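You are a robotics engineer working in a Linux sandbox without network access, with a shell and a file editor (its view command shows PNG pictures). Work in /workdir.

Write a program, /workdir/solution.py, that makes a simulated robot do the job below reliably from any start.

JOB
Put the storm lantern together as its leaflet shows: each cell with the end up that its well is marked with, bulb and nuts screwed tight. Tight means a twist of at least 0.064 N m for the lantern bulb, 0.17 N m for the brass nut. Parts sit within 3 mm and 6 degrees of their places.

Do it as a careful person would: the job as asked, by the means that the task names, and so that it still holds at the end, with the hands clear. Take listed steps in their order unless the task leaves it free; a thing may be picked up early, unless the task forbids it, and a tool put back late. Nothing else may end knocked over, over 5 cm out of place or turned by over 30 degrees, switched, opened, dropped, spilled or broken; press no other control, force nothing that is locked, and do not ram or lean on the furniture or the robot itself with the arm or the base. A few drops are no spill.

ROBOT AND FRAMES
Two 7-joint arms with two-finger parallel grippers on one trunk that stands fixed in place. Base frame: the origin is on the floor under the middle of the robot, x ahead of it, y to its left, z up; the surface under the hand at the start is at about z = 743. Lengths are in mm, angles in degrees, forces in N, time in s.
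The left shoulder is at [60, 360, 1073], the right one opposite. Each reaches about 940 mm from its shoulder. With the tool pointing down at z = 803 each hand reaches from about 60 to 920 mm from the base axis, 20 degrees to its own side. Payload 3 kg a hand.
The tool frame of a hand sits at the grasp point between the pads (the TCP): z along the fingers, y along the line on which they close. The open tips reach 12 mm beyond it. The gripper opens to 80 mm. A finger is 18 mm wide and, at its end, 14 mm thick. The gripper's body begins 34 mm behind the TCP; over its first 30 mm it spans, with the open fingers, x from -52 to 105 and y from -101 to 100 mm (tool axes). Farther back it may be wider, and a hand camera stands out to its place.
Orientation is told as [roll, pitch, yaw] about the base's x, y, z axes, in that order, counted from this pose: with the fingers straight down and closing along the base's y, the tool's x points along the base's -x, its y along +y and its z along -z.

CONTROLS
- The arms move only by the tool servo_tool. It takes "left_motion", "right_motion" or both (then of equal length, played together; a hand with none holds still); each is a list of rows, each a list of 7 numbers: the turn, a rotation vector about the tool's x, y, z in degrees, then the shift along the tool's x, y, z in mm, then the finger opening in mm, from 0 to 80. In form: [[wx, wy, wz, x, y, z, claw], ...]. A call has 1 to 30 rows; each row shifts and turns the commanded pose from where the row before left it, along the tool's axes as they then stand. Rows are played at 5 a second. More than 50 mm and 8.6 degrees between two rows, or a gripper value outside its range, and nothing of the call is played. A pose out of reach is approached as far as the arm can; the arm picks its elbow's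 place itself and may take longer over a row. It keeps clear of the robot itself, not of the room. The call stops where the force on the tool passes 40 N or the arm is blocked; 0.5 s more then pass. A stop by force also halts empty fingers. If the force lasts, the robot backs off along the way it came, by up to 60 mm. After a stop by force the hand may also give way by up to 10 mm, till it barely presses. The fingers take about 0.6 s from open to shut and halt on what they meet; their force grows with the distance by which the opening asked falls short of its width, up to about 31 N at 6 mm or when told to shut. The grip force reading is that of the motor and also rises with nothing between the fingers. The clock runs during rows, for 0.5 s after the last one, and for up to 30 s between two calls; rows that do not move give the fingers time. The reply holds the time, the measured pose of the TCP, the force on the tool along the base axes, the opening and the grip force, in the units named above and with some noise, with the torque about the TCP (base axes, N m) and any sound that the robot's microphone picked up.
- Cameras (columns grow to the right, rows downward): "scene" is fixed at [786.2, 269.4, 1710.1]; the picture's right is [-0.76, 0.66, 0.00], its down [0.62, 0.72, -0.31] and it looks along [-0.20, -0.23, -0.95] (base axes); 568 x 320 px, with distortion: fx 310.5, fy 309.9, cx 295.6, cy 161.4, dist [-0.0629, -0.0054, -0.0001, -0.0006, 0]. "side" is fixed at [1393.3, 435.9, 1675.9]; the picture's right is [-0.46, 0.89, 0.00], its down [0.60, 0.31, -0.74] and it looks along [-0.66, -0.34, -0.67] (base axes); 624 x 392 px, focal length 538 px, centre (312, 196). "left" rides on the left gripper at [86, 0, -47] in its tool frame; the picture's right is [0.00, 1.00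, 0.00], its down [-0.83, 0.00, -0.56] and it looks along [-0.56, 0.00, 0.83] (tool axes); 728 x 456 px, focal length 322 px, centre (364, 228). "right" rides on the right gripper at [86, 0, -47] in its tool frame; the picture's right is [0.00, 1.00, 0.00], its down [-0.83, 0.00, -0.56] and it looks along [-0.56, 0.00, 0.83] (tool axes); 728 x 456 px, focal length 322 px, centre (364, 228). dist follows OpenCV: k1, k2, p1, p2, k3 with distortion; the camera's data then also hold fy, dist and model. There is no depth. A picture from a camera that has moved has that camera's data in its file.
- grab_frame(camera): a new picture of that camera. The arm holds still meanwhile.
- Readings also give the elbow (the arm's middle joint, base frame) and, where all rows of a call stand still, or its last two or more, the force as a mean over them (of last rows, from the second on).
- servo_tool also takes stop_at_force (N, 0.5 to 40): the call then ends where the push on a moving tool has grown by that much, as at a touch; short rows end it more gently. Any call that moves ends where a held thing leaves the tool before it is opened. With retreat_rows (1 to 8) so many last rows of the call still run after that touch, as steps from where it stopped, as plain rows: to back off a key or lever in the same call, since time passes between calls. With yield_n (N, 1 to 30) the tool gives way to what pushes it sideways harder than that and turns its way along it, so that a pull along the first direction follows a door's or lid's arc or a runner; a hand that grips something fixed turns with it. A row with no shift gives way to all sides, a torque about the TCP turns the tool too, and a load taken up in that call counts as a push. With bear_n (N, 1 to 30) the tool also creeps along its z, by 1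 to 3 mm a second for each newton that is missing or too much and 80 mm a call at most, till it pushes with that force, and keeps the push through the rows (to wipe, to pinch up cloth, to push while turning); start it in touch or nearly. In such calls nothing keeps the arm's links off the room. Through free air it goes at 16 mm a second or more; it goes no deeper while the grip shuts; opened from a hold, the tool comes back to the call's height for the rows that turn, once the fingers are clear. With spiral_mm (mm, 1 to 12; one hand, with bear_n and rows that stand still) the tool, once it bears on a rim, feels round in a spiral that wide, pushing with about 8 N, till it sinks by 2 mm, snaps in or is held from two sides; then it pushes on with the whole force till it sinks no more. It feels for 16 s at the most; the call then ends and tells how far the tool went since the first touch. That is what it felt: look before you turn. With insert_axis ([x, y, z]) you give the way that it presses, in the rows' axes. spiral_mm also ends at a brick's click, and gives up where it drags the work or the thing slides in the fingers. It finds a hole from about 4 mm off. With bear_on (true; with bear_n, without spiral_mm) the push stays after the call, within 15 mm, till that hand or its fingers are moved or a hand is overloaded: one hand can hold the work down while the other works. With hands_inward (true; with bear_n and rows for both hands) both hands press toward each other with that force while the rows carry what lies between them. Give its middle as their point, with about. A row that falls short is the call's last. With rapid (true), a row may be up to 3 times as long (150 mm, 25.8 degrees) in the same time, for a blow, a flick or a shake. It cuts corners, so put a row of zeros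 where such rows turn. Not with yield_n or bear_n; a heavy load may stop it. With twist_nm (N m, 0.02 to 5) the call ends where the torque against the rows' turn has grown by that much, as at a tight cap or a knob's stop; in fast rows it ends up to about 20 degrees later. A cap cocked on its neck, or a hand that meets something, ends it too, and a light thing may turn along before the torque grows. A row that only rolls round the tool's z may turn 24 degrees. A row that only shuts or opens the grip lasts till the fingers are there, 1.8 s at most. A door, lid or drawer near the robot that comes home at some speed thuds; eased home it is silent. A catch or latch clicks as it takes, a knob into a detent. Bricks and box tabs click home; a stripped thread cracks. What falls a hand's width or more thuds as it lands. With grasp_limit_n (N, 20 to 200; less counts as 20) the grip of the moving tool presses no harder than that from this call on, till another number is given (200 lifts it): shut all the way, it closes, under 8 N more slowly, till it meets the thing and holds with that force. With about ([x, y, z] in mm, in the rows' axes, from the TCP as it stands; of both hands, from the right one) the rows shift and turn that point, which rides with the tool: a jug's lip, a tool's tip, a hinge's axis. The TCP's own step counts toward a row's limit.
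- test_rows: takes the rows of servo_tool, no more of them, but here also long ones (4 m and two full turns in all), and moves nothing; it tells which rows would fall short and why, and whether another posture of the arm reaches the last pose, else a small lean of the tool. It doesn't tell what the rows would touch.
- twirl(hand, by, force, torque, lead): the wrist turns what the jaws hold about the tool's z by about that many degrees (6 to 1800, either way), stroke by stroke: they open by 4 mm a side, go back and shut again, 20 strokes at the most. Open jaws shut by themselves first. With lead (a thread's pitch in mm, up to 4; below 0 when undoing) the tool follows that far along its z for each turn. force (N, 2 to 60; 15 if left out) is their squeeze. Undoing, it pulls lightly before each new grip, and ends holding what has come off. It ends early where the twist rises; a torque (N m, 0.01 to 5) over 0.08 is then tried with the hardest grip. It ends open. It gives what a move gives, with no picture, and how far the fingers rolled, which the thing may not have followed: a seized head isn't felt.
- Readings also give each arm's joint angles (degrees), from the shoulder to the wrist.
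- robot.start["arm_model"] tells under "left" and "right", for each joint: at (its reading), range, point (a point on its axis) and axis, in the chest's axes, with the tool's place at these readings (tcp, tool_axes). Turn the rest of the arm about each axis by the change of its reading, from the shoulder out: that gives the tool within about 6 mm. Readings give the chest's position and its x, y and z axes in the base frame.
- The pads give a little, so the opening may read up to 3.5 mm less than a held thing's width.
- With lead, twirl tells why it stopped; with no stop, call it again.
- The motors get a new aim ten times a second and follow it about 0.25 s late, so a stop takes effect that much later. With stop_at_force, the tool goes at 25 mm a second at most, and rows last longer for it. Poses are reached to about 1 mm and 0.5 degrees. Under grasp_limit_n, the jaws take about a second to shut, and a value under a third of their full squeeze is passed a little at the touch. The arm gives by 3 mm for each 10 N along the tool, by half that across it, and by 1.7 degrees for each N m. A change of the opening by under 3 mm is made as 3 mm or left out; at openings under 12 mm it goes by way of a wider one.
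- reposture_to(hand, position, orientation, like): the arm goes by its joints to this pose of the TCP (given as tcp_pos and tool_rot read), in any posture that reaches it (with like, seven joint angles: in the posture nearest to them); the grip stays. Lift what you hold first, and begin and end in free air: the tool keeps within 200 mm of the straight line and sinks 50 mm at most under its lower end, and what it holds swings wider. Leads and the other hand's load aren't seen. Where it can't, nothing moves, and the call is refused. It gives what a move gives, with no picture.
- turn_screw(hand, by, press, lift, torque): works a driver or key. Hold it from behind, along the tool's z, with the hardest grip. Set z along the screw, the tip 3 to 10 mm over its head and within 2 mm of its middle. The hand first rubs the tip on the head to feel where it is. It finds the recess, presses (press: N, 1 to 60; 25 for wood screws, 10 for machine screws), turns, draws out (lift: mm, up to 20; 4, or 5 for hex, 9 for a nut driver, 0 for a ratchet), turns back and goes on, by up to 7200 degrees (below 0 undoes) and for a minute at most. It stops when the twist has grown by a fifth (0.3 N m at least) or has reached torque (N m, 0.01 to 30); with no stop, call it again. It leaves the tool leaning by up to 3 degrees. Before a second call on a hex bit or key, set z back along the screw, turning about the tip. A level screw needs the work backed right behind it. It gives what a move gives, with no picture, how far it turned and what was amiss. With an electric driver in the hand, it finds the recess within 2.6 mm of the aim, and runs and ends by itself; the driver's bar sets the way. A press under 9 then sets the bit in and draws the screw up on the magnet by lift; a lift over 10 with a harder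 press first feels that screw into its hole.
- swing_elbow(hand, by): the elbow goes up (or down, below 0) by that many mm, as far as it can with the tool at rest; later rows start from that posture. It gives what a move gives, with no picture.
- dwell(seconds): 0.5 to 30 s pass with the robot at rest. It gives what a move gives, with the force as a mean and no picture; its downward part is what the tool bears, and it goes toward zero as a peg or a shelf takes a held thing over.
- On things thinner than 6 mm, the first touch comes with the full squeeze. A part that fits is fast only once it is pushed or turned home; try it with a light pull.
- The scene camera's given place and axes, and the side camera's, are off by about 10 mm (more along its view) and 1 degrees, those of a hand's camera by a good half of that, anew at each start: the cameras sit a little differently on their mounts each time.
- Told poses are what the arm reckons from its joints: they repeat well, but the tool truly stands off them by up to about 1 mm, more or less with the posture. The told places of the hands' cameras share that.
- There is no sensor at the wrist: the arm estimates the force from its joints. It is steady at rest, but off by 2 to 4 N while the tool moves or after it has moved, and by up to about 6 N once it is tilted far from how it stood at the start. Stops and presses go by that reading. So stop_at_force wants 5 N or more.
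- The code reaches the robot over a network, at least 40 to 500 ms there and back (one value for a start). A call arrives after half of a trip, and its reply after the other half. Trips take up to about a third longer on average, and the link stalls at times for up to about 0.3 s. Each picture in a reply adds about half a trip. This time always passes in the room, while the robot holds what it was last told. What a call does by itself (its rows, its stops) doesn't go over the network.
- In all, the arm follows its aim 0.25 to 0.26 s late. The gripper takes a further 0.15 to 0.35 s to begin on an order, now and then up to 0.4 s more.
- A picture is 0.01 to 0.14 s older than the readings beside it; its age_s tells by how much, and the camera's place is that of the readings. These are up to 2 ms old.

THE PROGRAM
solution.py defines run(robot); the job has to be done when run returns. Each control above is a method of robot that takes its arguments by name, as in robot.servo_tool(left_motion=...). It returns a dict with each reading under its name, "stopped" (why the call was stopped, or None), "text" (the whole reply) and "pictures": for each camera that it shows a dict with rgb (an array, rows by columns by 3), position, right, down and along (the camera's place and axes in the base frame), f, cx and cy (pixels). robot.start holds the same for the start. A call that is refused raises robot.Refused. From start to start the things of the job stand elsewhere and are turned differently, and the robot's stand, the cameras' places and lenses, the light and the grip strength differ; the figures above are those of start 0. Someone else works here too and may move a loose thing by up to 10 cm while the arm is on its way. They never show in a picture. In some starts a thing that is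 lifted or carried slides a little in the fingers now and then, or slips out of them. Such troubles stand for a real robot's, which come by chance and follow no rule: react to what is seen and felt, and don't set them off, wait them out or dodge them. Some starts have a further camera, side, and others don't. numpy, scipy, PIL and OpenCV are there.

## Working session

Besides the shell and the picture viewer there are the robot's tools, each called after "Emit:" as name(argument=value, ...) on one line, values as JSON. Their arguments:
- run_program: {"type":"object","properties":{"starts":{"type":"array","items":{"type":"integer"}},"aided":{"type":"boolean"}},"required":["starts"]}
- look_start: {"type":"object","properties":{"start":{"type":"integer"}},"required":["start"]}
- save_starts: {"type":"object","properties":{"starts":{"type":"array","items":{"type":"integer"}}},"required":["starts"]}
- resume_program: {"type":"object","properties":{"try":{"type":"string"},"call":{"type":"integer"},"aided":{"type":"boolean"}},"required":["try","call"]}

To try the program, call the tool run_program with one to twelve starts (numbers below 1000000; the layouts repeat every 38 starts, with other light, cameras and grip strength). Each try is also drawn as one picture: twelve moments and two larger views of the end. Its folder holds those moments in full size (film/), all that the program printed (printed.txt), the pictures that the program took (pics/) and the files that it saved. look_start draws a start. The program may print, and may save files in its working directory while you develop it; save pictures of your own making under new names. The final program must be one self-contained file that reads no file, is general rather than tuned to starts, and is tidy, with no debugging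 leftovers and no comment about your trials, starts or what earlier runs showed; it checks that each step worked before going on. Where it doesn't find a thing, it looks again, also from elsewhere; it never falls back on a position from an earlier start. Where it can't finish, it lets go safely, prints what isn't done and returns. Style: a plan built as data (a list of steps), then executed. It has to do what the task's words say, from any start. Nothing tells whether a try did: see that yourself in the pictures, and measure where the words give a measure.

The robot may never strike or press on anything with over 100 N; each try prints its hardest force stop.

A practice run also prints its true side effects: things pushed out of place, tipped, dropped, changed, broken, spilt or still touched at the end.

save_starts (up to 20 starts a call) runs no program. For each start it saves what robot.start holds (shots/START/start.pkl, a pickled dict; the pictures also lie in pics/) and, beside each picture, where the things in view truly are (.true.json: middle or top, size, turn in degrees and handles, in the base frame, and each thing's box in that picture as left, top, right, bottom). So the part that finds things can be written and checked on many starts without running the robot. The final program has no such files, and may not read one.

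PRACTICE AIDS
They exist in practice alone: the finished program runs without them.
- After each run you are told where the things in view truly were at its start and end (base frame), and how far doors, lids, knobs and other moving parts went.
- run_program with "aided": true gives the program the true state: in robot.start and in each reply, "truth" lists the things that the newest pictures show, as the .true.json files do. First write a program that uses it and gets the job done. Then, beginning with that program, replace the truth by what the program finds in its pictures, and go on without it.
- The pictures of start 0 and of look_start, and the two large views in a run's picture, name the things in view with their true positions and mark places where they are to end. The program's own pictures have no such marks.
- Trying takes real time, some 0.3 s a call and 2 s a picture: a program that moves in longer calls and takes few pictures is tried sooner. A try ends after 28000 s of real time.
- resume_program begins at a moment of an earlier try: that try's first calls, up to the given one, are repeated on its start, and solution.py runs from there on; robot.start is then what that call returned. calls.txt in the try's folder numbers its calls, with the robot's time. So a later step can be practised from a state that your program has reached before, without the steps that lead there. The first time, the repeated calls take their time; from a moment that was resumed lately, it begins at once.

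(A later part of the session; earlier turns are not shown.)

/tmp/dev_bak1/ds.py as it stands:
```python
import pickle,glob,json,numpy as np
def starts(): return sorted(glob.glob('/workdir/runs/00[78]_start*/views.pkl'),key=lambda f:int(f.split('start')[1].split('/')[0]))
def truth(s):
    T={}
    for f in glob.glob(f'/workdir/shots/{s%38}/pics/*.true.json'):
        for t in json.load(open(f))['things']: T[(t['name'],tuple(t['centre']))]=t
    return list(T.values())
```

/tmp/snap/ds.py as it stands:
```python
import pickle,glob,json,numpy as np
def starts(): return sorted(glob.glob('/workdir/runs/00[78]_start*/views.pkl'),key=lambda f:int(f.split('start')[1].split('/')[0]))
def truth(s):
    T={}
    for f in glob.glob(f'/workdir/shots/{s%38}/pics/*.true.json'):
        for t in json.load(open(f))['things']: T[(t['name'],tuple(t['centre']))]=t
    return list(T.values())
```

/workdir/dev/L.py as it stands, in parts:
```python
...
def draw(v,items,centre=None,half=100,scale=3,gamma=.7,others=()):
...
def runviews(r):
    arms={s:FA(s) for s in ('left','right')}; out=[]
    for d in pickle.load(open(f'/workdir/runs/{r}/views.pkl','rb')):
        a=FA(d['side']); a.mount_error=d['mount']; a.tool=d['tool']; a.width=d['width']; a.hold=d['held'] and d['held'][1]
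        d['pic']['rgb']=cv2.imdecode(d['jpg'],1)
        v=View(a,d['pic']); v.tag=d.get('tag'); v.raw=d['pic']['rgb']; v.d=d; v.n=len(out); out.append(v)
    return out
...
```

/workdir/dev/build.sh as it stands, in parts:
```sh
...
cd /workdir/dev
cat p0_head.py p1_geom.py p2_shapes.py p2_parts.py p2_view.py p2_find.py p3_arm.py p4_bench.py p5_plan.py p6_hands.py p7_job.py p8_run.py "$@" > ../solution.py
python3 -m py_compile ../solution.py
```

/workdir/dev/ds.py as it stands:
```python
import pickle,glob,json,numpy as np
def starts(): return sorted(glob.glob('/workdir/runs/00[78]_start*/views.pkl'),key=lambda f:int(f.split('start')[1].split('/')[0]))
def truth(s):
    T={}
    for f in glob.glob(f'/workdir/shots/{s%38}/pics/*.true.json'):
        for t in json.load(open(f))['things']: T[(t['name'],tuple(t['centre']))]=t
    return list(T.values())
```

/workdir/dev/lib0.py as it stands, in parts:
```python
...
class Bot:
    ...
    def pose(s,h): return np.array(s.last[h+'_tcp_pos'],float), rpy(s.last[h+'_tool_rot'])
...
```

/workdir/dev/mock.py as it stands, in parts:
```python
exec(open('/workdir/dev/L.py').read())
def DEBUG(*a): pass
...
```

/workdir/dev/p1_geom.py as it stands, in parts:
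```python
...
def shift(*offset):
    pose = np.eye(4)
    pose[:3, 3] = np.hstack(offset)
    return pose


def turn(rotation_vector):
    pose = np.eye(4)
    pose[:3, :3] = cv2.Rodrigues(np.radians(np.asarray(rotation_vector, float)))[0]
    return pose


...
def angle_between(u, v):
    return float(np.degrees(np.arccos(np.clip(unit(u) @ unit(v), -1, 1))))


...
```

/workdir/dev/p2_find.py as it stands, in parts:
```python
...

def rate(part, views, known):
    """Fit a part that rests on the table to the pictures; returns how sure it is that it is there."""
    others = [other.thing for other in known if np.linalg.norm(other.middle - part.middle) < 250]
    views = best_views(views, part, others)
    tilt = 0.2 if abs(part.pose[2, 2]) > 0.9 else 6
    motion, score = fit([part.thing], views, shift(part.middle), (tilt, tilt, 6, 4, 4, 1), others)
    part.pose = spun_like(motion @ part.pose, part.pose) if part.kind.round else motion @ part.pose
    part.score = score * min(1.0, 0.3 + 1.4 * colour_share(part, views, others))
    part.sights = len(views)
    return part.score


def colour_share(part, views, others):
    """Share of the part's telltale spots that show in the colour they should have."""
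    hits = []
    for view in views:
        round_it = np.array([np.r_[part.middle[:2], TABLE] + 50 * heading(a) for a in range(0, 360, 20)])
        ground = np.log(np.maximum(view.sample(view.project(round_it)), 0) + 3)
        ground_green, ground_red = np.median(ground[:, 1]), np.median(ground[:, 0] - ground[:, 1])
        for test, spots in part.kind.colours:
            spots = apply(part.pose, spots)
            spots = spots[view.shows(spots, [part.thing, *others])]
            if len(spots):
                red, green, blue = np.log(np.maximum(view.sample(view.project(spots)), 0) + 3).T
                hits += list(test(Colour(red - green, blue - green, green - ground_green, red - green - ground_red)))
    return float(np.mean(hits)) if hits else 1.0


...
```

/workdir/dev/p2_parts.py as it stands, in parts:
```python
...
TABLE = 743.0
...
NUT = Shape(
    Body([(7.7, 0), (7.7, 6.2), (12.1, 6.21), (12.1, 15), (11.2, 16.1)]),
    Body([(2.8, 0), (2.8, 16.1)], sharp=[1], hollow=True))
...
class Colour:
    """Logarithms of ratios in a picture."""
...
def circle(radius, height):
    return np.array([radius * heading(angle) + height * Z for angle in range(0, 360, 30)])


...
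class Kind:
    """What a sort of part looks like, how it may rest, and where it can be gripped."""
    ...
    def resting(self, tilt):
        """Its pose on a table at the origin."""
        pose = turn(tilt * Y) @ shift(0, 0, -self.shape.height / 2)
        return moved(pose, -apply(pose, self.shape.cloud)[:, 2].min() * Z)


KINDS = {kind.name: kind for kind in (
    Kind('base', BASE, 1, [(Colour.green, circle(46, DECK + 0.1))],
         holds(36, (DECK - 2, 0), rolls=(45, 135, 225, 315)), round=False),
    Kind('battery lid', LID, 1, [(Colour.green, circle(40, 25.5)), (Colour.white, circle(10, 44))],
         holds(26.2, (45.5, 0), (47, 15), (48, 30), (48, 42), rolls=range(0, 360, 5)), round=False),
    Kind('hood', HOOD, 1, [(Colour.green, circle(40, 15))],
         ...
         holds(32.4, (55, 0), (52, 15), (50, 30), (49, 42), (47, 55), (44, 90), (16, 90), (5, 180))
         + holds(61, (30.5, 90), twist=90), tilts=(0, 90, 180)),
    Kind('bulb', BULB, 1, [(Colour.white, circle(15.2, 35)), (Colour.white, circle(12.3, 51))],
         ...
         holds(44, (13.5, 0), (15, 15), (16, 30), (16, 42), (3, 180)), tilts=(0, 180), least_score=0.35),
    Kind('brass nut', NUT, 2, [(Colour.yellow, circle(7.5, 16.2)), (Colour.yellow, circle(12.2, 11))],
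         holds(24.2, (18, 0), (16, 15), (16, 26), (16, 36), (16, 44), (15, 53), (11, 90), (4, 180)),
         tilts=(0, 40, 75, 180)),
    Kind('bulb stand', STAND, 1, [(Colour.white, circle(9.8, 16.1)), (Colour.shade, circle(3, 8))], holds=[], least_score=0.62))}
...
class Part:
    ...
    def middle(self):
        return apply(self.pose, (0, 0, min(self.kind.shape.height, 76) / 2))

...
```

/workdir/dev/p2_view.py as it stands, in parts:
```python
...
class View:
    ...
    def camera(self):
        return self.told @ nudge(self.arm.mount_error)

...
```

```bash
cd /workdir/dev; cat > /tmp/z2.py <<'E'
exec(open('/workdir/dev/L.py').read())
ims=[]
for spec in sys.argv[1:]:
    run,xy,ns=spec.split(':'); V=runviews(run); c=np.r_[[float(x) for x in xy.split(',')],751]
    row=[]
    for n in map(int,ns.split(',')):
        v=V[n]; h=int(26*322/np.linalg.norm(v.camera[:3,3]-c)); im=cv2.resize(draw(v,[],centre=c,half=h,scale=120/h),(240,240)); cv2.putText(im,str(n),(5,20),0,.6,(255,255,0),2); row.append(im)
    ims.append(np.hstack(row+[row[0]*0]*(6-len(row))))
cv2.imwrite('/tmp/a.png',np.vstack(ims))
E
sed -n 404,425p ../runs/040_start43/log.txt | cut -c1-150; grep -A22 "STEP set the second nut" ../runs/040_start43/log.txt | cut -c1-150;  sed -n 572,640p ../runs/040_start40/log.txt | grep -v went| cut -c1-150; python3 /tmp/z2.py 040_start40:445,175:115,117,125,126,132,133 040_start43:392,222:1,2,20,100,101,192 040_start45:686,221:2,3,118,119
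```

```text
1498 #195 route brass nut left [392.5 218.9 747.8|t41.8 y96.0] 41.83 24.2 False False
1502 #195 went left [-6, -29, 0, 170, 57, 52, 69] [375.5 303.2 957.9|t138.3 y-58.0] 0.7
1502 #196 pick look brass nut [392.8 220.0 748.0|t43.7 y95.8] 0.9
1512 #197 pick look brass nut [393.3 218.6 748.0|t45.8 y95.7] 0.7
1517 #197 closed brass nut 23.7 23.6 [0.1 2.2 0.6]
1518 #198 regard brass nut [-0.2  -0.22  0.9 ] [ 0.03 -3.74 -0.02] 0.56
1524 #198 went left [38, 21, 1, 104, 4, 55, 105] [551.5 -55.0 984.4|t176.2 y-112.4] 0.23
1524 #199 lantern [ 0.36  0.77 -0.42] [614.1 -50.6 742.8|t0.3 y3.6] 0.63 4
1525 #200 regard brass nut [-0.38  0.09  0.55] [-0.1  -0.46 -0.01] 0.65
1525 #200 lantern [-0.42  0.05  0.24] [613.7 -50.6 743.0|t0.3 y3.5] 0.64 4
1528 #201 regard brass nut [-0.47  0.01  0.27] [0.03 0.26 0.01] 0.64
1528 #201 lantern [-0.1  -0.02  0.26] [613.6 -50.6 743.3|t0.3 y3.5] 0.6 4
1533 #201 down 10.5 None 10.77 [ 0.9  0.7 -0.5]
1535 #201 run on 6.17 [-3.5  1.3  5.7] None
1537 #201 STEP run the second nut down k18 call 826
1541 #201 short left [ 0.62 -0.62  0.54] [ 0.06  0.11 -0.08] [ 40.5  25.8  -0.3 105.2  -0.3  49.2 107.8] [ 40.22  25.86   0.   105.09  -0.3   49.27 10
1546 #201 stroke 128 128 lvl 0.46 slack -0.10 end -0.04 turns 0.36 [-0.27 -0.71 26.51] [-1.  -1.1  1.7] 23.7 
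1555 #201 stroke 128 128 lvl 0.46 slack -0.01 end 0.03 turns 0.71 [-0.35 -0.41 26.01] [-2.3 -0.9  1.5] 24.1 
1563 #201 stroke 128 128 lvl 0.46 slack -0.14 end -0.13 turns 1.07 [-0.28 -0.82 25.52] [-1.8 -0.7  1.2] 24.2 
1571 #201 stroke 128 128 lvl 0.46 slack -0.09 end -0.21 turns 1.42 [-0.46 -0.51 25.11] [-1.5 -1.7  0.4] 23.8 
1579 #201 stroke 128 128 lvl 0.46 slack -0.03 end -0.03 turns 1.78 [-0.45 -0.41 25.41] [-1.1  0.1  1.2] 23.7 
1586 #201 stroke 128 128 lvl 0.46 slack -0.05 end -0.02 turns 2.14 [-0.55 -0.31 25.01] [-1.2 -2.1  2.2] 24.1 
1469 #189 STEP set the second nut on its rod k17 call 785
1469 #189 route brass nut right [391.0 218.9 742.1|t0.0 y0.0] 17.84 24.2 False False
1476 #189 went left [-7, -44, 0, 134, 0, 90, -7] [369.8 400.1 1230.0|t179.9 y180.0] 0.22
1481 #189 went right [58, 28, 2, 98, -1, 54, -74] [391.8 218.4 948.8|t179.9 y-44.9] 0.99
1481 #190 not confirmed brass nut [391.0 218.9 742.1|t0.0 y0.0] [390.7 218.7 742.1|t0.0 y0.0] 0.39
1481 #190 pick look brass nut [391.0 218.9 742.1|t0.0 y0.0] 0.39
1488 #190 went right [-7, -44, 0, 135, 0, 89, -7] [369.9 -399.4 1229.6|t179.7 y180.0] 0.73
1490 #190 went left [16, 1, 3, 122, 9, 86, 16] [461.2 190.4 1027.2|t149.8 y179.9] 0.85
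1492 #191 went left [17, -10, 4, 134, 11, 84, 17] [393.4 190.6 1028.3|t150.0 y179.9] 0.73
1493 #192 went left [17, -9, 5, 133, 12, 84, 18] [393.9 179.7 1027.9|t149.8 y179.9] 0.56
1493 #193 search brass nut 230 [393.8 218.0 748.0|t41.7 y96.0] 0.74 1
1497 #193 went left [15, -12, 3, 137, 16, 82, 26] [394.3 196.6 1027.6|t149.9 y-165.0] 0.35
1498 #194 went left [15, -12, 4, 136, 17, 81, 27] [394.7 190.4 1027.6|t149.9 y-164.9] 0.55
1498 #195 verify brass nut [392.5 218.9 747.8|t41.8 y96.0] 0.79 2
1498 #195 route brass nut left [392.5 218.9 747.8|t41.8 y96.0] 41.83 24.2 False False
1502 #195 went left [-6, -29, 0, 170, 57, 52, 69] [375.5 303.2 957.9|t138.3 y-58.0] 0.7
1502 #196 pick look brass nut [392.8 220.0 748.0|t43.7 y95.8] 0.9
1512 #197 pick look brass nut [393.3 218.6 748.0|t45.8 y95.7] 0.7
1517 #197 closed brass nut 23.7 23.6 [0.1 2.2 0.6]
1518 #198 regard brass nut [-0.2  -0.22  0.9 ] [ 0.03 -3.74 -0.02] 0.56
1524 #198 went left [38, 21, 1, 104, 4, 55, 105] [551.5 -55.0 984.4|t176.2 y-112.4] 0.23
1524 #199 lantern [ 0.36  0.77 -0.42] [614.1 -50.6 742.8|t0.3 y3.6] 0.63 4
1525 #200 regard brass nut [-0.38  0.09  0.55] [-0.1  -0.46 -0.01] 0.65
1715 #269 search brass nut 230 [445.1 174.2 759.0|t180.0 y-180.0] 0.67 1
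1721 #271 verify brass nut [445.3 175.2 759.0|t180.0 y180.0] 0.34 2
1744 #279 search brass nut 440 [445.3 175.4 757.9|t180.0 y-180.0] 0.7 2
1758 #281 verify brass nut [445.3 175.1 757.7|t180.0 y-180.0] 0.61 2
1758 #281 route brass nut right [445.3 175.1 757.7|t180.0 y-180.0] 31.14 24.2 True False
1767 #282 pick look brass nut [445.4 175.0 757.5|t180.0 y-180.0] 0.75
1775 #283 pick look brass nut [445.5 174.7 758.3|t180.0 y180.0] 0.67
1782 #283 closed brass nut 23.8 33.3 [-0.5  0.8  2.4]
1783 #284 regard brass nut [0.12 0.47 0.08] [-0.28 -0.84  0.01] 0.64
1783 #284 meeting [645.2 12.7 1103.1|t90.5 y-179.0] [645.0 30.0 1103.0|t90.0 y180.0]
1790 #285 regard brass nut [-0.2   0.06  0.37] [-0.22 -0.62 -0.01] 0.66
1796 #286 pass [-0.    0.01  1.  ] [-1.87 -0.27 -1.07] 0.77
1799 #287 pass [-0.   -0.01  1.  ] [-0.03  0.25  0.31] 0.8
1803 #287 closed brass nut 23.8 33.3 [-0.6 -1.1  2.8]
1806 #288 regard brass nut [-0.36 -0.17  0.62] [ 0.32 -0.47  0.02] 0.64
1812 #289 lantern [ 0.27 -0.27  0.19] [497.8 -62.0 743.0|t0.2 y163.2] 0.63 4
1814 #290 regard brass nut [-0.63  0.06  0.36] [ 0.36 -0.56  0.  ] 0.66
1814 #290 lantern [-0.43  0.23 -0.23] [498.2 -62.4 742.8|t0.2 y163.1] 0.6 4
1816 #291 regard brass nut [-0.46  0.04  0.31] [ 0.35 -0.28  0.  ] 0.67
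1816 #291 lantern [ 0.25 -0.01  0.07] [497.9 -62.3 742.9|t0.2 y163.2] 0.61 4
1820 #291 down 10.5 None 9.8 [-2.4 -2.1  2.6]
1823 #291 run on 6.08 [-3.6  0.1  5.9] None
1825 #291 STEP run the second nut down k18 call 1083
1831 #291 stroke 128 128 lvl 0.46 slack 0.05 end -0.06 turns 0.36 [ 0.23 -0.15 26.27] [-4.9 -1.   2.2] 23.8 
1838 #291 stroke 128 128 lvl 0.46 slack -0.09 end -0.05 turns 0.71 [ 0.18  0.36 26.57] [-4.2 -1.5  2. ] 24.1 
1845 #291 stroke 128 128 lvl 0.46 slack 0.01 end 0.12 turns 1.07 [-0.07  0.18 25.77] [-5.9 -0.9  2.4] 24.1 
1852 #291 stroke 128 128 lvl 0.46 slack -0.01 end -0.09 turns 1.42 [-0.04  0.4  25.47] [-4.9 -0.9  2.7] 23.8 
1860 #291 stroke 128 128 lvl 0.46 slack 0.03 end 0.09 turns 1.78 [-0.07  0.18 25.67] [-4.9 -1.2  2. ] 23.8 
1868 #291 stroke 128 128 lvl 0.46 slack -0.07 end -0.07 turns 2.14 [ 0.05  0.11 25.27] [-5.7 -0.7  2. ] 24.1 
1875 #291 stroke 128 128 lvl 0.46 slack -0.10 end 0.01 turns 2.49 [-0.16  0.47 24.67] [-6.8 -1.1  1.7] 24.1 
1883 #291 stroke 128 128 lvl 0.46 slack 0.04 end 0.17 turns 2.85 [8.000e-02 2.000e-02 2.357e+01] [-6.1 -2.1  1.5] 23.8 
1890 #291 stroke 128 128 lvl 0.46 slack -0.01 end 0.04 turns 3.21 [-0.16  0.47 24.07] [-8.2  0.5  2.9] 23.8 
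1898 #291 stroke 128 128 lvl 0.46 slack 0.05 end -0.06 turns 3.56 [ 0.09  0.34 23.37] [-5.4 -1.8  2.5] 24.1 
1905 #291 stroke 128 128 lvl 0.46 slack -0.01 end 0.16 turns 3.92 [-0.17  0.16 22.37] [-5.2 -2.3  1.8] 24.1 
1913 #291 stroke 128 128 lvl 0.46 slack -0.03 end -0.04 turns 4.27 [ 0.25 -0.55 22.17] [-2.1 -1.8  1.4] 23.8 
1921 #291 stroke 128 128 lvl 0.46 slack 0.12 end 0.03 turns 4.63 [ 1.000e-02 -1.000e-01  2.247e+01] [-3.4 -1.5 -1. ] 23.8 
1929 #291 stroke 128 128 lvl 0.46 slack -0.01 end 0.11 turns 4.99 [ 0.32 -0.42 22.07] [-4.1  1.7  1.9] 24.1 
1936 #291 stroke 128 128 lvl 0.46 slack -0.09 end 0.04 turns 5.34 [ 0.35 -0.52 21.77] [-4.9  1.8  2.2] 24.1 
1943 #291 stroke 39 39 lvl 0.46 slack 0.06 end 0.03 turns 5.45 [ 0.27  0.09 21.57] [-3.3  0.2  1. ] 23.8 
1954 #291 stroke 110 109 lvl 0.40 slack -0.01 end 0.03 turns 5.75 [ 0.23 -0.13 21.27] [-2.9  0.   1.8] 23.8 
1965 #291 stroke 71 71 lvl 0.40 slack -0.02 end 0.07 turns 5.95 [-0.11 -0.03 21.47] [-2.8 -2.1  1.2] 23.8 
1969 #292 lantern [-0.06  0.51  0.41] [497.8 -62.8 743.3|t0.0 y162.7] 0.84 4
1969 #292 inspect brass nut 0.72 -0.4 0.83
1969 #292 STEP screw the second nut tight k19 call 1160
1972 #293 lantern [-0.27 -0.6  -0.26] [498.3 -62.3 743.0|t0.2 y162.6] 0.63 4
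1975 #294 lantern [0.02 0.04 0.22] [498.2 -62.3 743.2|t0.2 y162.6] 0.63 4
1978 #295 lantern [-0.07 -0.19 -0.09] [498.4 -62.2 743.2|t0.3 y162.7] 0.63 4
```

View /tmp/a.png

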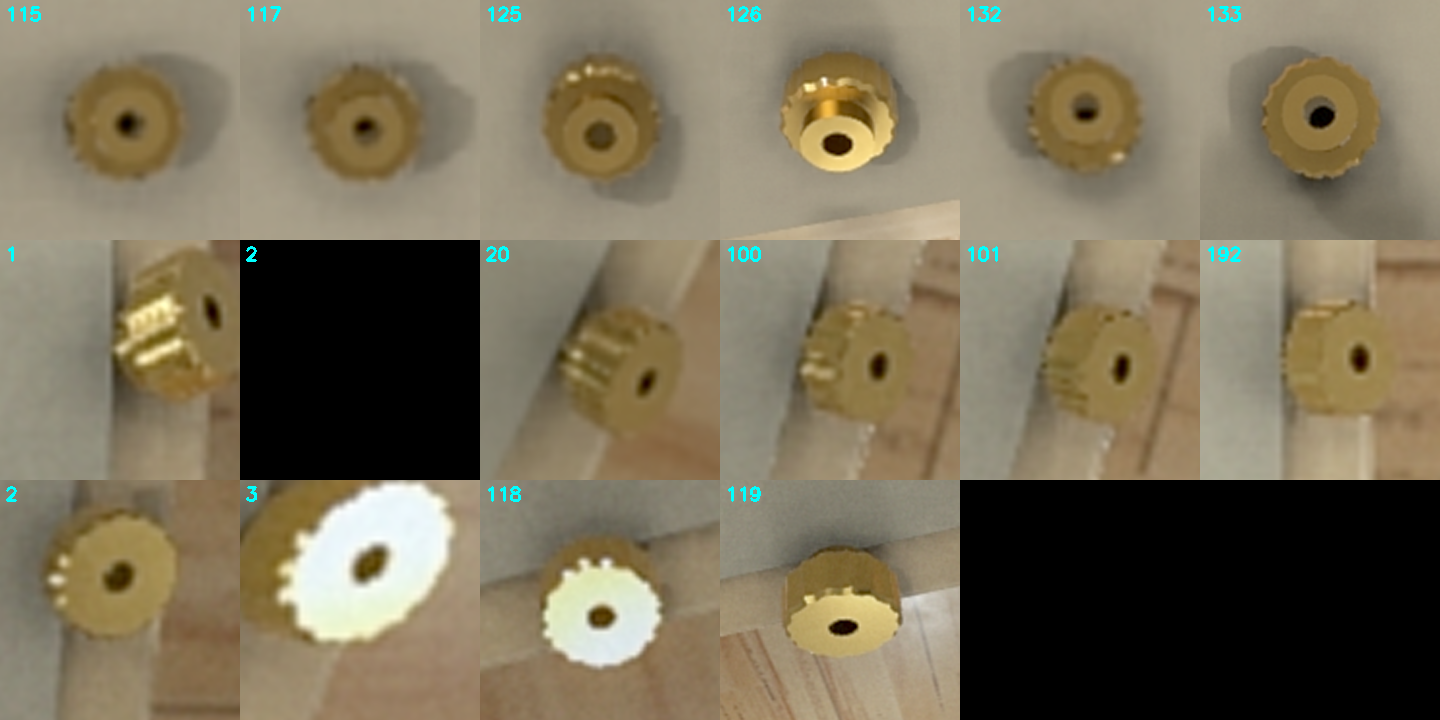

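```bash
cd /workdir/dev; cat > /tmp/t.py <<'E'
exec(open('/workdir/dev/L.py').read())
for s in range(38):
    for t in truth(s):
        if any(k in t['name'] for k in('lantern ','brass','battery','reflector')) and 'leaflet' not in t['name']:
            if (t['tilt']>1 and 'bulb' not in t['name']) or ('bulb' in t['name'] and abs(t['tilt']-90)>3) or t['foot_top_z'][0]<742: print(s,t['name'],t['centre'],t['tilt'],t['foot_top_z'])
E
python3 /tmp/t.py; ls ../runs | tr '\n' ' ' | cut -c1-3000; du -sh ../runs; df -h /workdir | tail -1
```

```text
5 brass nut [392.0, 224.0, 751.0] 42 [734.0, 768.0]
7 brass nut [686.0, 221.0, 750.0] 15 [737.0, 762.0]
12 lantern cell [784.0, 180.0, 772.0] 9 [738.0, 805.0]
16 lantern cell [649.0, 223.0, 773.0] 10 [740.0, 806.0]
25 brass nut [568.0, 123.0, 749.0] 13 [739.0, 760.0]
27 brass nut [417.0, 222.0, 748.0] 0 [740.0, 756.0]
31 lantern cell [569.0, 172.0, 773.0] 11 [739.0, 807.0]
34 lantern bulb [575.0, -115.0, 756.0] 98 [736.0, 777.0]
003_start0 004_start0 005_start0 006_start0 007_start0 007_start34 008_start1 008_start12 008_start16 008_start2 008_start23 008_start25 008_start27 008_start31 008_start4 008_start5 008_start7 008_start9 009_start0 009_start34 010_start0 011_start0 012_start0 013_start0 014_start0 015_start0 016_start0 017_start0 018_start0 019_start0 020_start0 021_start0 022_start0 022_start1 022_start10 022_start11 022_start12 022_start2 022_start3 022_start4 022_start5 022_start6 022_start7 022_start8 023_start7 024_start0 024_start1 024_start10 024_start11 024_start12 024_start13 024_start2 024_start3 024_start4 024_start6 024_start7 024_start8 025_start3 026_start3 027_start3 028_start3 029_start0 030_start3 031_start10 031_start13 031_start2 031_start6 032_start13 033_start10 033_start11 033_start13 033_start18 033_start2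 033_start24 033_start29 033_start4 033_start5 033_start6 033_start7 033_start8 034_start1 034_start12 034_start14 034_start15 034_start16 034_start17 034_start19 034_start20 034_start21 034_start22 034_start25 034_start3 035_start1 036_start1 037_start1 038_start26 038_start28 038_start30 038_start32 038_start33 038_start35 038_start36 038_start37 038_start38 038_start61 038_start65 038_start69 039_start35 040_start40 040_start41 040_start42 040_start43 040_start44 040_start45 040_start47 040_start64 040_start70 040_start72 040_start73 040_start99 041_start45 042_start45 
9.2G	../runs
/dev/vda        252G   11G   71G  14% /
```

```bash
cd /workdir/dev; python3 - <<'E'
s=open('p2_find.py').read()
s=s.replace("tilt = 0.2 if abs(part.pose[2, 2]) > 0.9 else 6","tilt = 0.2 if abs(part.pose[2, 2]) > 0.999 else 6")
s=s.replace('''def colour_share(''','''def reconsider(part, views, known):
    """Like `rate`, but a round part is tried in each way that it may rest there; the plainer ways are given a lead."""
    kind, spot = part.kind, shift(part.middle[:2], TABLE)
    guesses = [(0.05, part.pose)]
    for tilt in kind.tilts if kind.round else ():
        guesses += [(0.1 * (tilt == 0), spot @ turn(yaw * Z) @ kind.resting(tilt)) for yaw in range(0, 360, 45 if tilt % 180 else 360)]
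    tries = [(lead, Part(kind, pose)) for lead, pose in guesses]
    best = max(tries, key=lambda pair: pair[0] + rate(pair[1], views, known))[1]
    part.pose, part.score, part.sights = best.pose, best.score, best.sights
    return part.score


def colour_share(''')
open('p2_find.py','w').write(s)
s=open('p2_parts.py').read()
s=s.replace("tilts=(0, 90, 180))","tilts=(0, 90, 180, 10))").replace("tilts=(0, 40, 75, 180))","tilts=(0, 180, 40, 75, 14))")
open('p2_parts.py','w').write(s)
E
grep -n "tilts=" p2_parts.py
cat > /tmp/h.py <<'E'
exec(open('/workdir/dev/L.py').read())
import os
if os.environ.get('NUT'):
    KINDS['brass nut'].shape=eval(os.environ['NUT'])
cases=[('040_start40','brass nut',(445,175),[[114,115],[116,117],[125],[126],[125,126],[132],[133],[282],[282,283]]),
('040_start40','brass nut',(486.7,164),[[110],[111],[110,111]]),
('040_start43','brass nut',(392,222),[[100,101],[190],[194,195],[196],[196,197]]),
('040_start45','brass nut',(686,221),[[118],[119],[118,119]]),('040_start45','brass nut',(540,107),[[103],[104],[103,104]]),
('038_start26','cell',(790,35),[[56],[57],[57,58],[59],[60],[62],[62,63],[69]])]
last=None
for run,k,xy,sets in cases:
    if run!=last: V=runviews(run); last=run
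    K=KINDS[k]; print(run,k,xy)
    for ns in sets:
        views=[V[n] for n in ns]; out=[]; t=time.time()
        for tilt in K.tilts:
            c=[]
            for yaw in range(0,360,45 if tilt%180 else 360):
                p=Part(K,shift(xy,TABLE)@turn(yaw*Z)@K.resting(tilt)); c.append((rate(p,views,[]),angle_between(p.pose[:3,2],Z)))
            out.append('%3d: %.2f t%3.0f'%(tilt,*max(c)))
        print('  %-10s'%str(ns).replace(' ',''),' | '.join(out),'%.1fs'%(time.time()-t))
E
python3 /tmp/h.py
```

```text
112:         holds(58.5, (68, 0), (66, 15), (64, 30), (62, 42), (20, 90), (8, 180)), tilts=(0, 90), least_score=0.37),
116:         + holds(61, (30.5, 90), twist=90), tilts=(0, 90, 180, 10)),
119:         + holds(57.5, (28.7, 90), twist=90) + holds(57.5, (28.7, 90), twist=-90), tilts=(90,)),
121:         holds(44, (13.5, 0), (15, 15), (16, 30), (16, 42), (3, 180)), tilts=(0, 180), least_score=0.35),
124:         tilts=(0, 180, 40, 75, 14)),
040_start40 brass nut (445, 175)
  [114,115]    0: 0.86 t  0 | 180: 0.45 t180 |  40: 0.75 t 39 |  75: 0.69 t 72 |  14: 0.88 t  9 0.4s
  [116,117]    0: 0.70 t  0 | 180: 0.24 t180 |  40: 0.70 t 43 |  75: 0.68 t 72 |  14: 0.87 t 11 0.4s
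  [125]        0: 0.60 t  0 | 180: 0.87 t180 |  40: 0.67 t 38 |  75: 0.62 t 76 |  14: 0.67 t  9 0.4s
  [126]        0: 0.38 t  0 | 180: 0.69 t180 |  40: 0.48 t 44 |  75: 0.39 t 77 |  14: 0.39 t 22 0.4s
  [125,126]    0: 0.38 t  0 | 180: 0.69 t180 |  40: 0.48 t 44 |  75: 0.39 t 77 |  14: 0.39 t 22 0.4s
  [132]        0: 0.76 t  0 | 180: 0.60 t180 |  40: 0.76 t 47 |  75: 0.68 t 70 |  14: 0.81 t 10 0.4s
  [133]        0: 0.68 t  0 | 180: 0.76 t180 |  40: 0.56 t 47 |  75: 0.44 t 72 |  14: 0.76 t  3 0.4s
  [282]        0: 0.51 t  0 | 180: 0.57 t180 |  40: 0.64 t 44 |  75: 0.60 t 67 |  14: 0.53 t  7 0.4s
  [282,283]    0: 0.38 t  0 | 180: 0.63 t180 |  40: 0.40 t 47 |  75: 0.40 t 77 |  14: 0.39 t 13 0.4s
040_start40 brass nut (486.7, 164)
  [110]        0: 0.88 t  0 | 180: 0.54 t180 |  40: 0.67 t 40 |  75: 0.61 t 69 |  14: 0.88 t  8 0.4s
  [111]        0: 0.80 t  0 | 180: 0.39 t180 |  40: 0.53 t 43 |  75: 0.58 t 83 |  14: 0.80 t  1 0.4s
  [110,111]    0: 0.80 t  0 | 180: 0.39 t180 |  40: 0.53 t 43 |  75: 0.58 t 83 |  14: 0.80 t  1 0.4s
040_start43 brass nut (392, 222)
  [100,101]    0: 0.67 t  0 | 180: 0.44 t180 |  40: 0.82 t 42 |  75: 0.58 t 73 |  14: 0.72 t 11 0.4s
  [190]        0: 0.48 t  0 | 180: 0.21 t180 |  40: 0.72 t 42 |  75: 0.54 t 74 |  14: 0.60 t 14 0.4s
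  [194,195]    0: 0.60 t  0 | 180: 0.54 t180 |  40: 0.75 t 42 |  75: 0.61 t 75 |  14: 0.70 t 12 0.4s
  [196]        0: 0.65 t  0 | 180: 0.58 t180 |  40: 0.89 t 43 |  75: 0.62 t 75 |  14: 0.59 t  9 0.4s
  [196,197]    0: 0.21 t  0 | 180: 0.23 t180 |  40: 0.69 t 45 |  75: 0.42 t 72 |  14: 0.32 t 12 0.4s
040_start45 brass nut (686, 221)
  [118]        0: 0.54 t  0 | 180: 0.60 t180 |  40: 0.53 t 43 |  75: 0.52 t 69 |  14: 0.62 t 15 0.4s
  [119]        0: 0.57 t  0 | 180: 0.50 t180 |  40: 0.56 t 36 |  75: 0.51 t 75 |  14: 0.76 t 15 0.4s
  [118,119]    0: 0.57 t  0 | 180: 0.50 t180 |  40: 0.56 t 36 |  75: 0.51 t 75 |  14: 0.76 t 15 0.4s
040_start45 brass nut (540, 107)
  [103]        0: 0.81 t  0 | 180: 0.59 t180 |  40: 0.65 t 47 |  75: 0.55 t 72 |  14: 0.76 t  9 0.4s
  [104]        0: 0.68 t  0 | 180: 0.23 t180 |  40: 0.47 t 45 |  75: 0.49 t 79 |  14: 0.73 t  4 0.4s
  [103,104]    0: 0.68 t  0 | 180: 0.23 t180 |  40: 0.47 t 45 |  75: 0.49 t 79 |  14: 0.73 t  4 0.4s
038_start26 cell (790, 35)
  [56]         0: 0.70 t  0 |  90: 0.16 t 89 | 180: 0.18 t180 |  10: 0.65 t  6 0.3s
  [57]         0: 0.71 t  0 |  90: 0.19 t 86 | 180: 0.26 t180 |  10: 0.91 t  8 0.3s
  [57,58]      0: 0.21 t  0 |  90: 0.21 t 98 | 180: 0.30 t180 |  10: 0.87 t  5 0.3s
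  [59]         0: 0.65 t  0 |  90: 0.20 t 91 | 180: 0.16 t180 |  10: 0.64 t  4 0.3s
  [60]         0: 0.80 t  0 |  90: 0.19 t 90 | 180: 0.31 t180 |  10: 0.89 t  8 0.3s
  [62]         0: 0.43 t  0 |  90: 0.18 t 89 | 180: 0.34 t180 |  10: 0.89 t  5 0.3s
  [62,63]      0: 0.21 t  0 |  90: 0.21 t 94 | 180: 0.28 t180 |  10: 0.91 t  4 0.3s
  [69]         0: 0.69 t  0 |  90: 0.20 t 94 | 180: 0.18 t180 |  10: 0.66 t  5 0.3s
```

```bash
cd /workdir/dev; python3 - <<'E'
s=open('p2_find.py').read()
s=s.replace("def rate(part, views, known):","def rate(part, views, known, reach=6):").replace("(tilt, tilt, 6, 4, 4, 1), others)","(tilt, tilt, 6, 4, 4, 1), others, reach)")
open('p2_find.py','w').write(s)
s=open('p2_parts.py').read()
s=s.replace("""Kind('brass nut', NUT, 2, [(Colour.yellow, circle(7.5, 16.2)), (Colour.yellow, circle(12.2, 11))],""","""Kind('brass nut', NUT, 2, [(Colour.yellow, circle(*spot)) for spot in ((7.5, 16.2), (12.2, 11), (10, 6.1), (5.3, -0.1))],""")
open('p2_parts.py','w').write(s)
s=open('/tmp/h.py').read()
s=s.replace("p=Part(K,shift(xy,TABLE)@turn(yaw*Z)@K.resting(tilt)); c.append((rate(p,views,[]),angle_between(p.pose[:3,2],Z)))","for reach in (6,16): p=Part(K,shift(xy,TABLE)@turn(yaw*Z)@K.resting(tilt)); c.append((rate(p,views,[],reach),angle_between(p.pose[:3,2],Z)))")
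open('/tmp/h.py','w').write(s)
E
python3 /tmp/h.py > /tmp/h1.txt & NUT="Shape(Body([(7.7, 0), (7.7, 6.2), (12.1, 6.21), (12.1, 15), (11.2, 16.1)],sharp=[0,4]),Body([(2.8, 0), (2.8, 16.1)], sharp=[0,1], hollow=True))" python3 /tmp/h.py > /tmp/h2.txt; wait; cat /tmp/h1.txt; head -26 /tmp/h2.txt
```

```text
040_start40 brass nut (445, 175)
  [114,115]    0: 0.80 t  0 | 180: 0.78 t180 |  40: 0.72 t 40 |  75: 0.64 t 71 |  14: 0.83 t  3 1.1s
  [116,117]    0: 0.74 t  0 | 180: 0.86 t180 |  40: 0.65 t 32 |  75: 0.65 t 74 |  14: 0.74 t 12 1.0s
  [125]        0: 0.64 t  0 | 180: 0.88 t180 |  40: 0.64 t 44 |  75: 0.62 t 74 |  14: 0.65 t 14 0.9s
  [126]        0: 0.33 t  0 | 180: 0.72 t180 |  40: 0.47 t 44 |  75: 0.40 t 72 |  14: 0.60 t  9 0.9s
  [125,126]    0: 0.33 t  0 | 180: 0.72 t180 |  40: 0.47 t 44 |  75: 0.40 t 72 |  14: 0.60 t  9 0.9s
  [132]        0: 0.70 t  0 | 180: 0.88 t180 |  40: 0.71 t 46 |  75: 0.63 t 70 |  14: 0.72 t 12 0.9s
  [133]        0: 0.60 t  0 | 180: 0.72 t180 |  40: 0.53 t 48 |  75: 0.42 t 72 |  14: 0.58 t  2 0.9s
  [282]        0: 0.67 t  0 | 180: 0.81 t180 |  40: 0.62 t 34 |  75: 0.55 t 67 |  14: 0.64 t  5 0.9s
  [282,283]    0: 0.33 t  0 | 180: 0.65 t180 |  40: 0.44 t 50 |  75: 0.44 t 77 |  14: 0.41 t 22 0.9s
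040_start40 brass nut (486.7, 164)
  [110]        0: 0.81 t  0 | 180: 0.44 t180 |  40: 0.57 t 37 |  75: 0.56 t 70 |  14: 0.80 t  5 0.9s
  [111]        0: 0.78 t  0 | 180: 0.32 t180 |  40: 0.53 t 10 |  75: 0.49 t 80 |  14: 0.80 t  1 0.9s
  [110,111]    0: 0.78 t  0 | 180: 0.32 t180 |  40: 0.53 t 10 |  75: 0.49 t 80 |  14: 0.80 t  1 1.0s
040_start43 brass nut (392, 222)
  [100,101]    0: 0.59 t  0 | 180: 0.46 t180 |  40: 0.77 t 41 |  75: 0.57 t 74 |  14: 0.63 t 12 1.2s
  [190]        0: 0.47 t  0 | 180: 0.49 t180 |  40: 0.64 t 38 |  75: 0.60 t 76 |  14: 0.47 t 10 1.1s
  [194,195]    0: 0.56 t  0 | 180: 0.48 t180 |  40: 0.74 t 40 |  75: 0.66 t 81 |  14: 0.64 t 12 1.1s
  [196]        0: 0.54 t  0 | 180: 0.50 t180 |  40: 0.80 t 42 |  75: 0.64 t 55 |  14: 0.62 t 21 1.1s
  [196,197]    0: 0.41 t  0 | 180: 0.36 t180 |  40: 0.69 t 44 |  75: 0.59 t 47 |  14: 0.55 t 32 1.2s
040_start45 brass nut (686, 221)
  [118]        0: 0.49 t  0 | 180: 0.37 t180 |  40: 0.47 t 41 |  75: 0.51 t 74 |  14: 0.67 t 12 1.1s
  [119]        0: 0.48 t  0 | 180: 0.42 t180 |  40: 0.49 t 40 |  75: 0.52 t 72 |  14: 0.77 t 15 1.2s
  [118,119]    0: 0.48 t  0 | 180: 0.42 t180 |  40: 0.49 t 40 |  75: 0.52 t 72 |  14: 0.77 t 15 1.1s
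040_start45 brass nut (540, 107)
  [103]        0: 0.76 t  0 | 180: 0.47 t180 |  40: 0.60 t 48 |  75: 0.57 t 74 |  14: 0.75 t  7 1.2s
```

```bash
cd /workdir/dev; ls -la; wc -l p*.py; cat build.sh; cat dbg.py
```

```text
total 284
drwxr-xr-x 4 agent agent  4096 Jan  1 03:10 .
drwxr-xr-x 8 agent agent  4096 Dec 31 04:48 ..
-rw-r--r-- 1 agent agent  2292 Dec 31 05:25 L.py
-rw-r--r-- 1 agent agent  2021 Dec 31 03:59 ba.py
-rwxr-xr-x 1 agent agent   260 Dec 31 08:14 build.sh
-rw-r--r-- 1 agent agent  7066 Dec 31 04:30 cal.pkl
-rw-r--r-- 1 agent agent  1968 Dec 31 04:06 collect.py
-rw-r--r-- 1 agent agent  3613 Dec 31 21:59 dbg.py
-rw-r--r-- 1 agent agent    11 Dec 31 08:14 deep.py
-rw-r--r-- 1 agent agent  2413 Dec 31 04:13 dims.py
-rw-r--r-- 1 agent agent  4828 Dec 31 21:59 dry.py
-rw-r--r-- 1 agent agent   369 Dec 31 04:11 ds.py
-rw-r--r-- 1 agent agent   617 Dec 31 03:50 e1.py
-rw-r--r-- 1 agent agent  1386 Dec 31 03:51 e2.py
-rw-r--r-- 1 agent agent   846 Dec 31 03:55 e3.py
-rw-r--r-- 1 agent agent  2068 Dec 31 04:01 e4.py
-rw-r--r-- 1 agent agent  2335 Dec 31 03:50 lib0.py
-rw-r--r-- 1 agent agent  2011 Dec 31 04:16 makes.py
-rw-r--r-- 1 agent agent   763 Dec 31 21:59 mock.py
drwxr-xr-x 2 agent agent  4096 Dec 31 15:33 old1
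drwxr-xr-x 2 agent agent  4096 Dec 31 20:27 old2
-rw-r--r-- 1 agent agent   490 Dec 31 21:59 p0_head.py
-rw-r--r-- 1 agent agent  2070 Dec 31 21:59 p1_geom.py
-rw-r--r-- 1 agent agent  9468 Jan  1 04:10 p2_find.py
-rw-r--r-- 1 agent agent  7246 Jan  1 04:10 p2_parts.py
-rw-r--r-- 1 agent agent  5710 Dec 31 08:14 p2_shapes.py
-rw-r--r-- 1 agent agent  6044 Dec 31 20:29 p2_view.py
-rw-r--r-- 1 agent agent 11859 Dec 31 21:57 p3_arm.py
-rw-r--r-- 1 agent agent 15919 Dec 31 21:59 p4_bench.py
-rw-r--r-- 1 agent agent 18201 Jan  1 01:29 p5_plan.py
-rw-r--r-- 1 agent agent  8294 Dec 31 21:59 p6_hands.py
-rw-r--r-- 1 agent agent 18066 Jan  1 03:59 p7_job.py
-rw-r--r-- 1 agent agent  1159 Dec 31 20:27 p8_run.py
-rw-r--r-- 1 agent agent   791 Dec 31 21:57 plot.py
-rw-r--r-- 1 agent agent   565 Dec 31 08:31 res.py
-rw-r--r-- 1 agent agent   491 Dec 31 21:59 st.py
-rw-r--r-- 1 agent agent   413 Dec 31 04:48 t1.py
-rw-r--r-- 1 agent agent   122 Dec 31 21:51 t10.py
-rw-r--r-- 1 agent agent   696 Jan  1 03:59 t11.py
-rw-r--r-- 1 agent agent   481 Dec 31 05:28 t2.py
-rw-r--r-- 1 agent agent  1210 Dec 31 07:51 t3.py
-rw-r--r-- 1 agent agent   562 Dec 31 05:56 t4.py
-rw-r--r-- 1 agent agent   398 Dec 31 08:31 t5.py
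-rw-r--r-- 1 agent agent  1340 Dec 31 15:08 t6.py
-rw-r--r-- 1 agent agent  1288 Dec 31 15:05 t7.py
-rw-r--r-- 1 agent agent  1144 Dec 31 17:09 t8.py
-rw-r--r-- 1 agent agent  1387 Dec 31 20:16 t9.py
-rw-r--r-- 1 agent agent   897 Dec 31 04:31 t_survey.py
-rw-r--r-- 1 agent agent  1462 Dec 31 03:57 view.py
    15 p0_head.py
    80 p1_geom.py
   170 p2_find.py
   160 p2_parts.py
   110 p2_shapes.py
   123 p2_view.py
   256 p3_arm.py
   306 p4_bench.py
   315 p5_plan.py
   189 p6_hands.py
   364 p7_job.py
    31 p8_run.py
    12 plot.py
  2131 total
#!/bin/bash
# build.sh tailfile -> solution.py
cd /workdir/dev
cat p0_head.py p1_geom.py p2_shapes.py p2_parts.py p2_view.py p2_find.py p3_arm.py p4_bench.py p5_plan.py p6_hands.py p7_job.py p8_run.py "$@" > ../solution.py
python3 -m py_compile ../solution.py


import pickle as _pk, time as _tm, os as _os, traceback as _tb
_VIEWS=[]; _LOG=open('log.txt','w')
def DEBUG(*a):
    print('%.0f'%max(x.reply['t'] for x in _B[0].arms), '#%d'%(len(_VIEWS)-1), *[np.round(x,2) if isinstance(x,(float,np.ndarray,np.floating)) else x for x in a],file=_LOG,flush=True)
def look(self):
    r=self.robot.grab_frame(camera=self.side); pic=r['pictures'][self.side]
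    v=View(self,pic)
    _VIEWS.append(dict(side=self.side,tool=self.tool.copy(),width=self.width,pic={k:pic[k] for k in pic if k!='rgb'},t=self.reply['t'],mount=self.mount_error.copy(),
        jpg=cv2.imencode('.png',np.asarray(pic['rgb']))[1],truth=r.get('truth'),
        held=self.held and (self.held.kind.name,self.hold.copy()),tag=TAG[0],parts=_B and [(p.kind.name,p.pose.copy(),p.placed) for p in _B[0].standing()]))
    v.n=len(_VIEWS)-1
    return v
Arm.look=look
TAG=['']; _B=[]
def SAVE():
    _pk.dump(_VIEWS,open('views.pkl','wb'))
def STATE(b,name):
    _pk.dump(dict(t=max(a.reply['t'] for a in b.arms),base=b.base.pose,parts=[(p.kind.name,p.pose,p.placed) for p in b.parts],border=b.border,marks=b.marks,mount=[a.mount_error for a in b.arms],
      arms=[(a.opening,a.held and b.parts.index(a.held),a.hold,a.aim) for a in b.arms]),open(name+'.pkl','wb'))
    DEBUG('STATE',name)
def RESTORE(b,f):
    d=_pk.load(open(f,'rb')); b.base=Part(KINDS['base'],d['base'],True); b.parts=[Part(KINDS[n],p,pl) for n,p,pl in d['parts']]; b.border=d['border']; b.marks=d['marks']; b.home=b.base.pose
    for a,m,(o,h,hold,aim) in zip(b.arms,d['mount'],d['arms']): a.mount_error=m; a.opening=o; a.held=None if h is None else b.parts[h]; a.hold=hold
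def P(p): return '[%.1f %.1f %.1f|t%.1f y%.1f]'%(*p[:3,3],angle_between(p[:3,2],Z),bearing(p[:3,0]))

def TRUE(arm,place,gently):
    if not _DEEP[0] or not gently: return ''
    arm.look(); return [(t['name'][-4:],t['yaw'],t['centre'][2],t['tilt']) for t in _VIEWS[-1]['truth'] or [] if t['name'] in('brass nut','lantern bulb','lantern base') and t['centre'][2]>800]
_DEEP=[0]

def TRACE(): return str(__import__('sys').exc_info()[1])+' @ '+' < '.join('%s:%d'%(f.name,f.lineno) for f in _tb.extract_tb(__import__('sys').exc_info()[2])[::-1])
def MARK(plan):
    b=_B[0]; k=sum(s.done for s in plan); TAG[0]=plan[k].title
    _pk.dump(dict(t=max(a.reply['t'] for a in b.arms),base=b.base.pose,parts=[(p.kind.name,p.pose,p.placed) for p in b.parts],border=b.border,marks=b.marks,mount=[a.mount_error for a in b.arms],
      arms=[(a.opening,a.held and b.parts.index(a.held),a.hold,a.aim) for a in b.arms],k=k,calls=_N[0],
      places=[(0,0)]*_K[0]+[(s.place and s.place.part in b.parts and [b.parts.index(s.place.part)],s.place and s.place.turns) for s in plan]),open('k%02d.pkl'%(k+_K[0]),'wb'))
    return 'k%d call %d'%(k+_K[0],_N[0])
_K=[0]
_N=[0]
class _Counted:
    def __init__(s,r): s.r=r
    def __getattr__(s,n):
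        v=getattr(s.r,n)
        if n in('start','Refused'): return v
        def f(**k):
            out=v(**k); _N[0]+=1
            snd=__import__('re').findall(r'[^\n]*(?:sound|microphone|thud|click|crack|hear)[^\n]*',out.get('text',''))
            if out.get('stopped') and not k.get('stop_at_force') and not k.get('twist_nm') or snd: DEBUG('CALL',_N[0],n,out.get('stopped'),snd)
            return out
        return f
_run=run; _init=Bench.__init__
def _binit(s,r): _init(s,r); _B[:]=[s]
Bench.__init__=_binit
def run(robot):
    t=_tm.time()
    try: _run(_Counted(robot))
    except SystemExit: pass
    except Exception: print(_tb.format_exc()[-900:])
    finally: SAVE(); print('real %.0f cpu %.0f'%(_tm.time()-t,_tm.process_time()))
```

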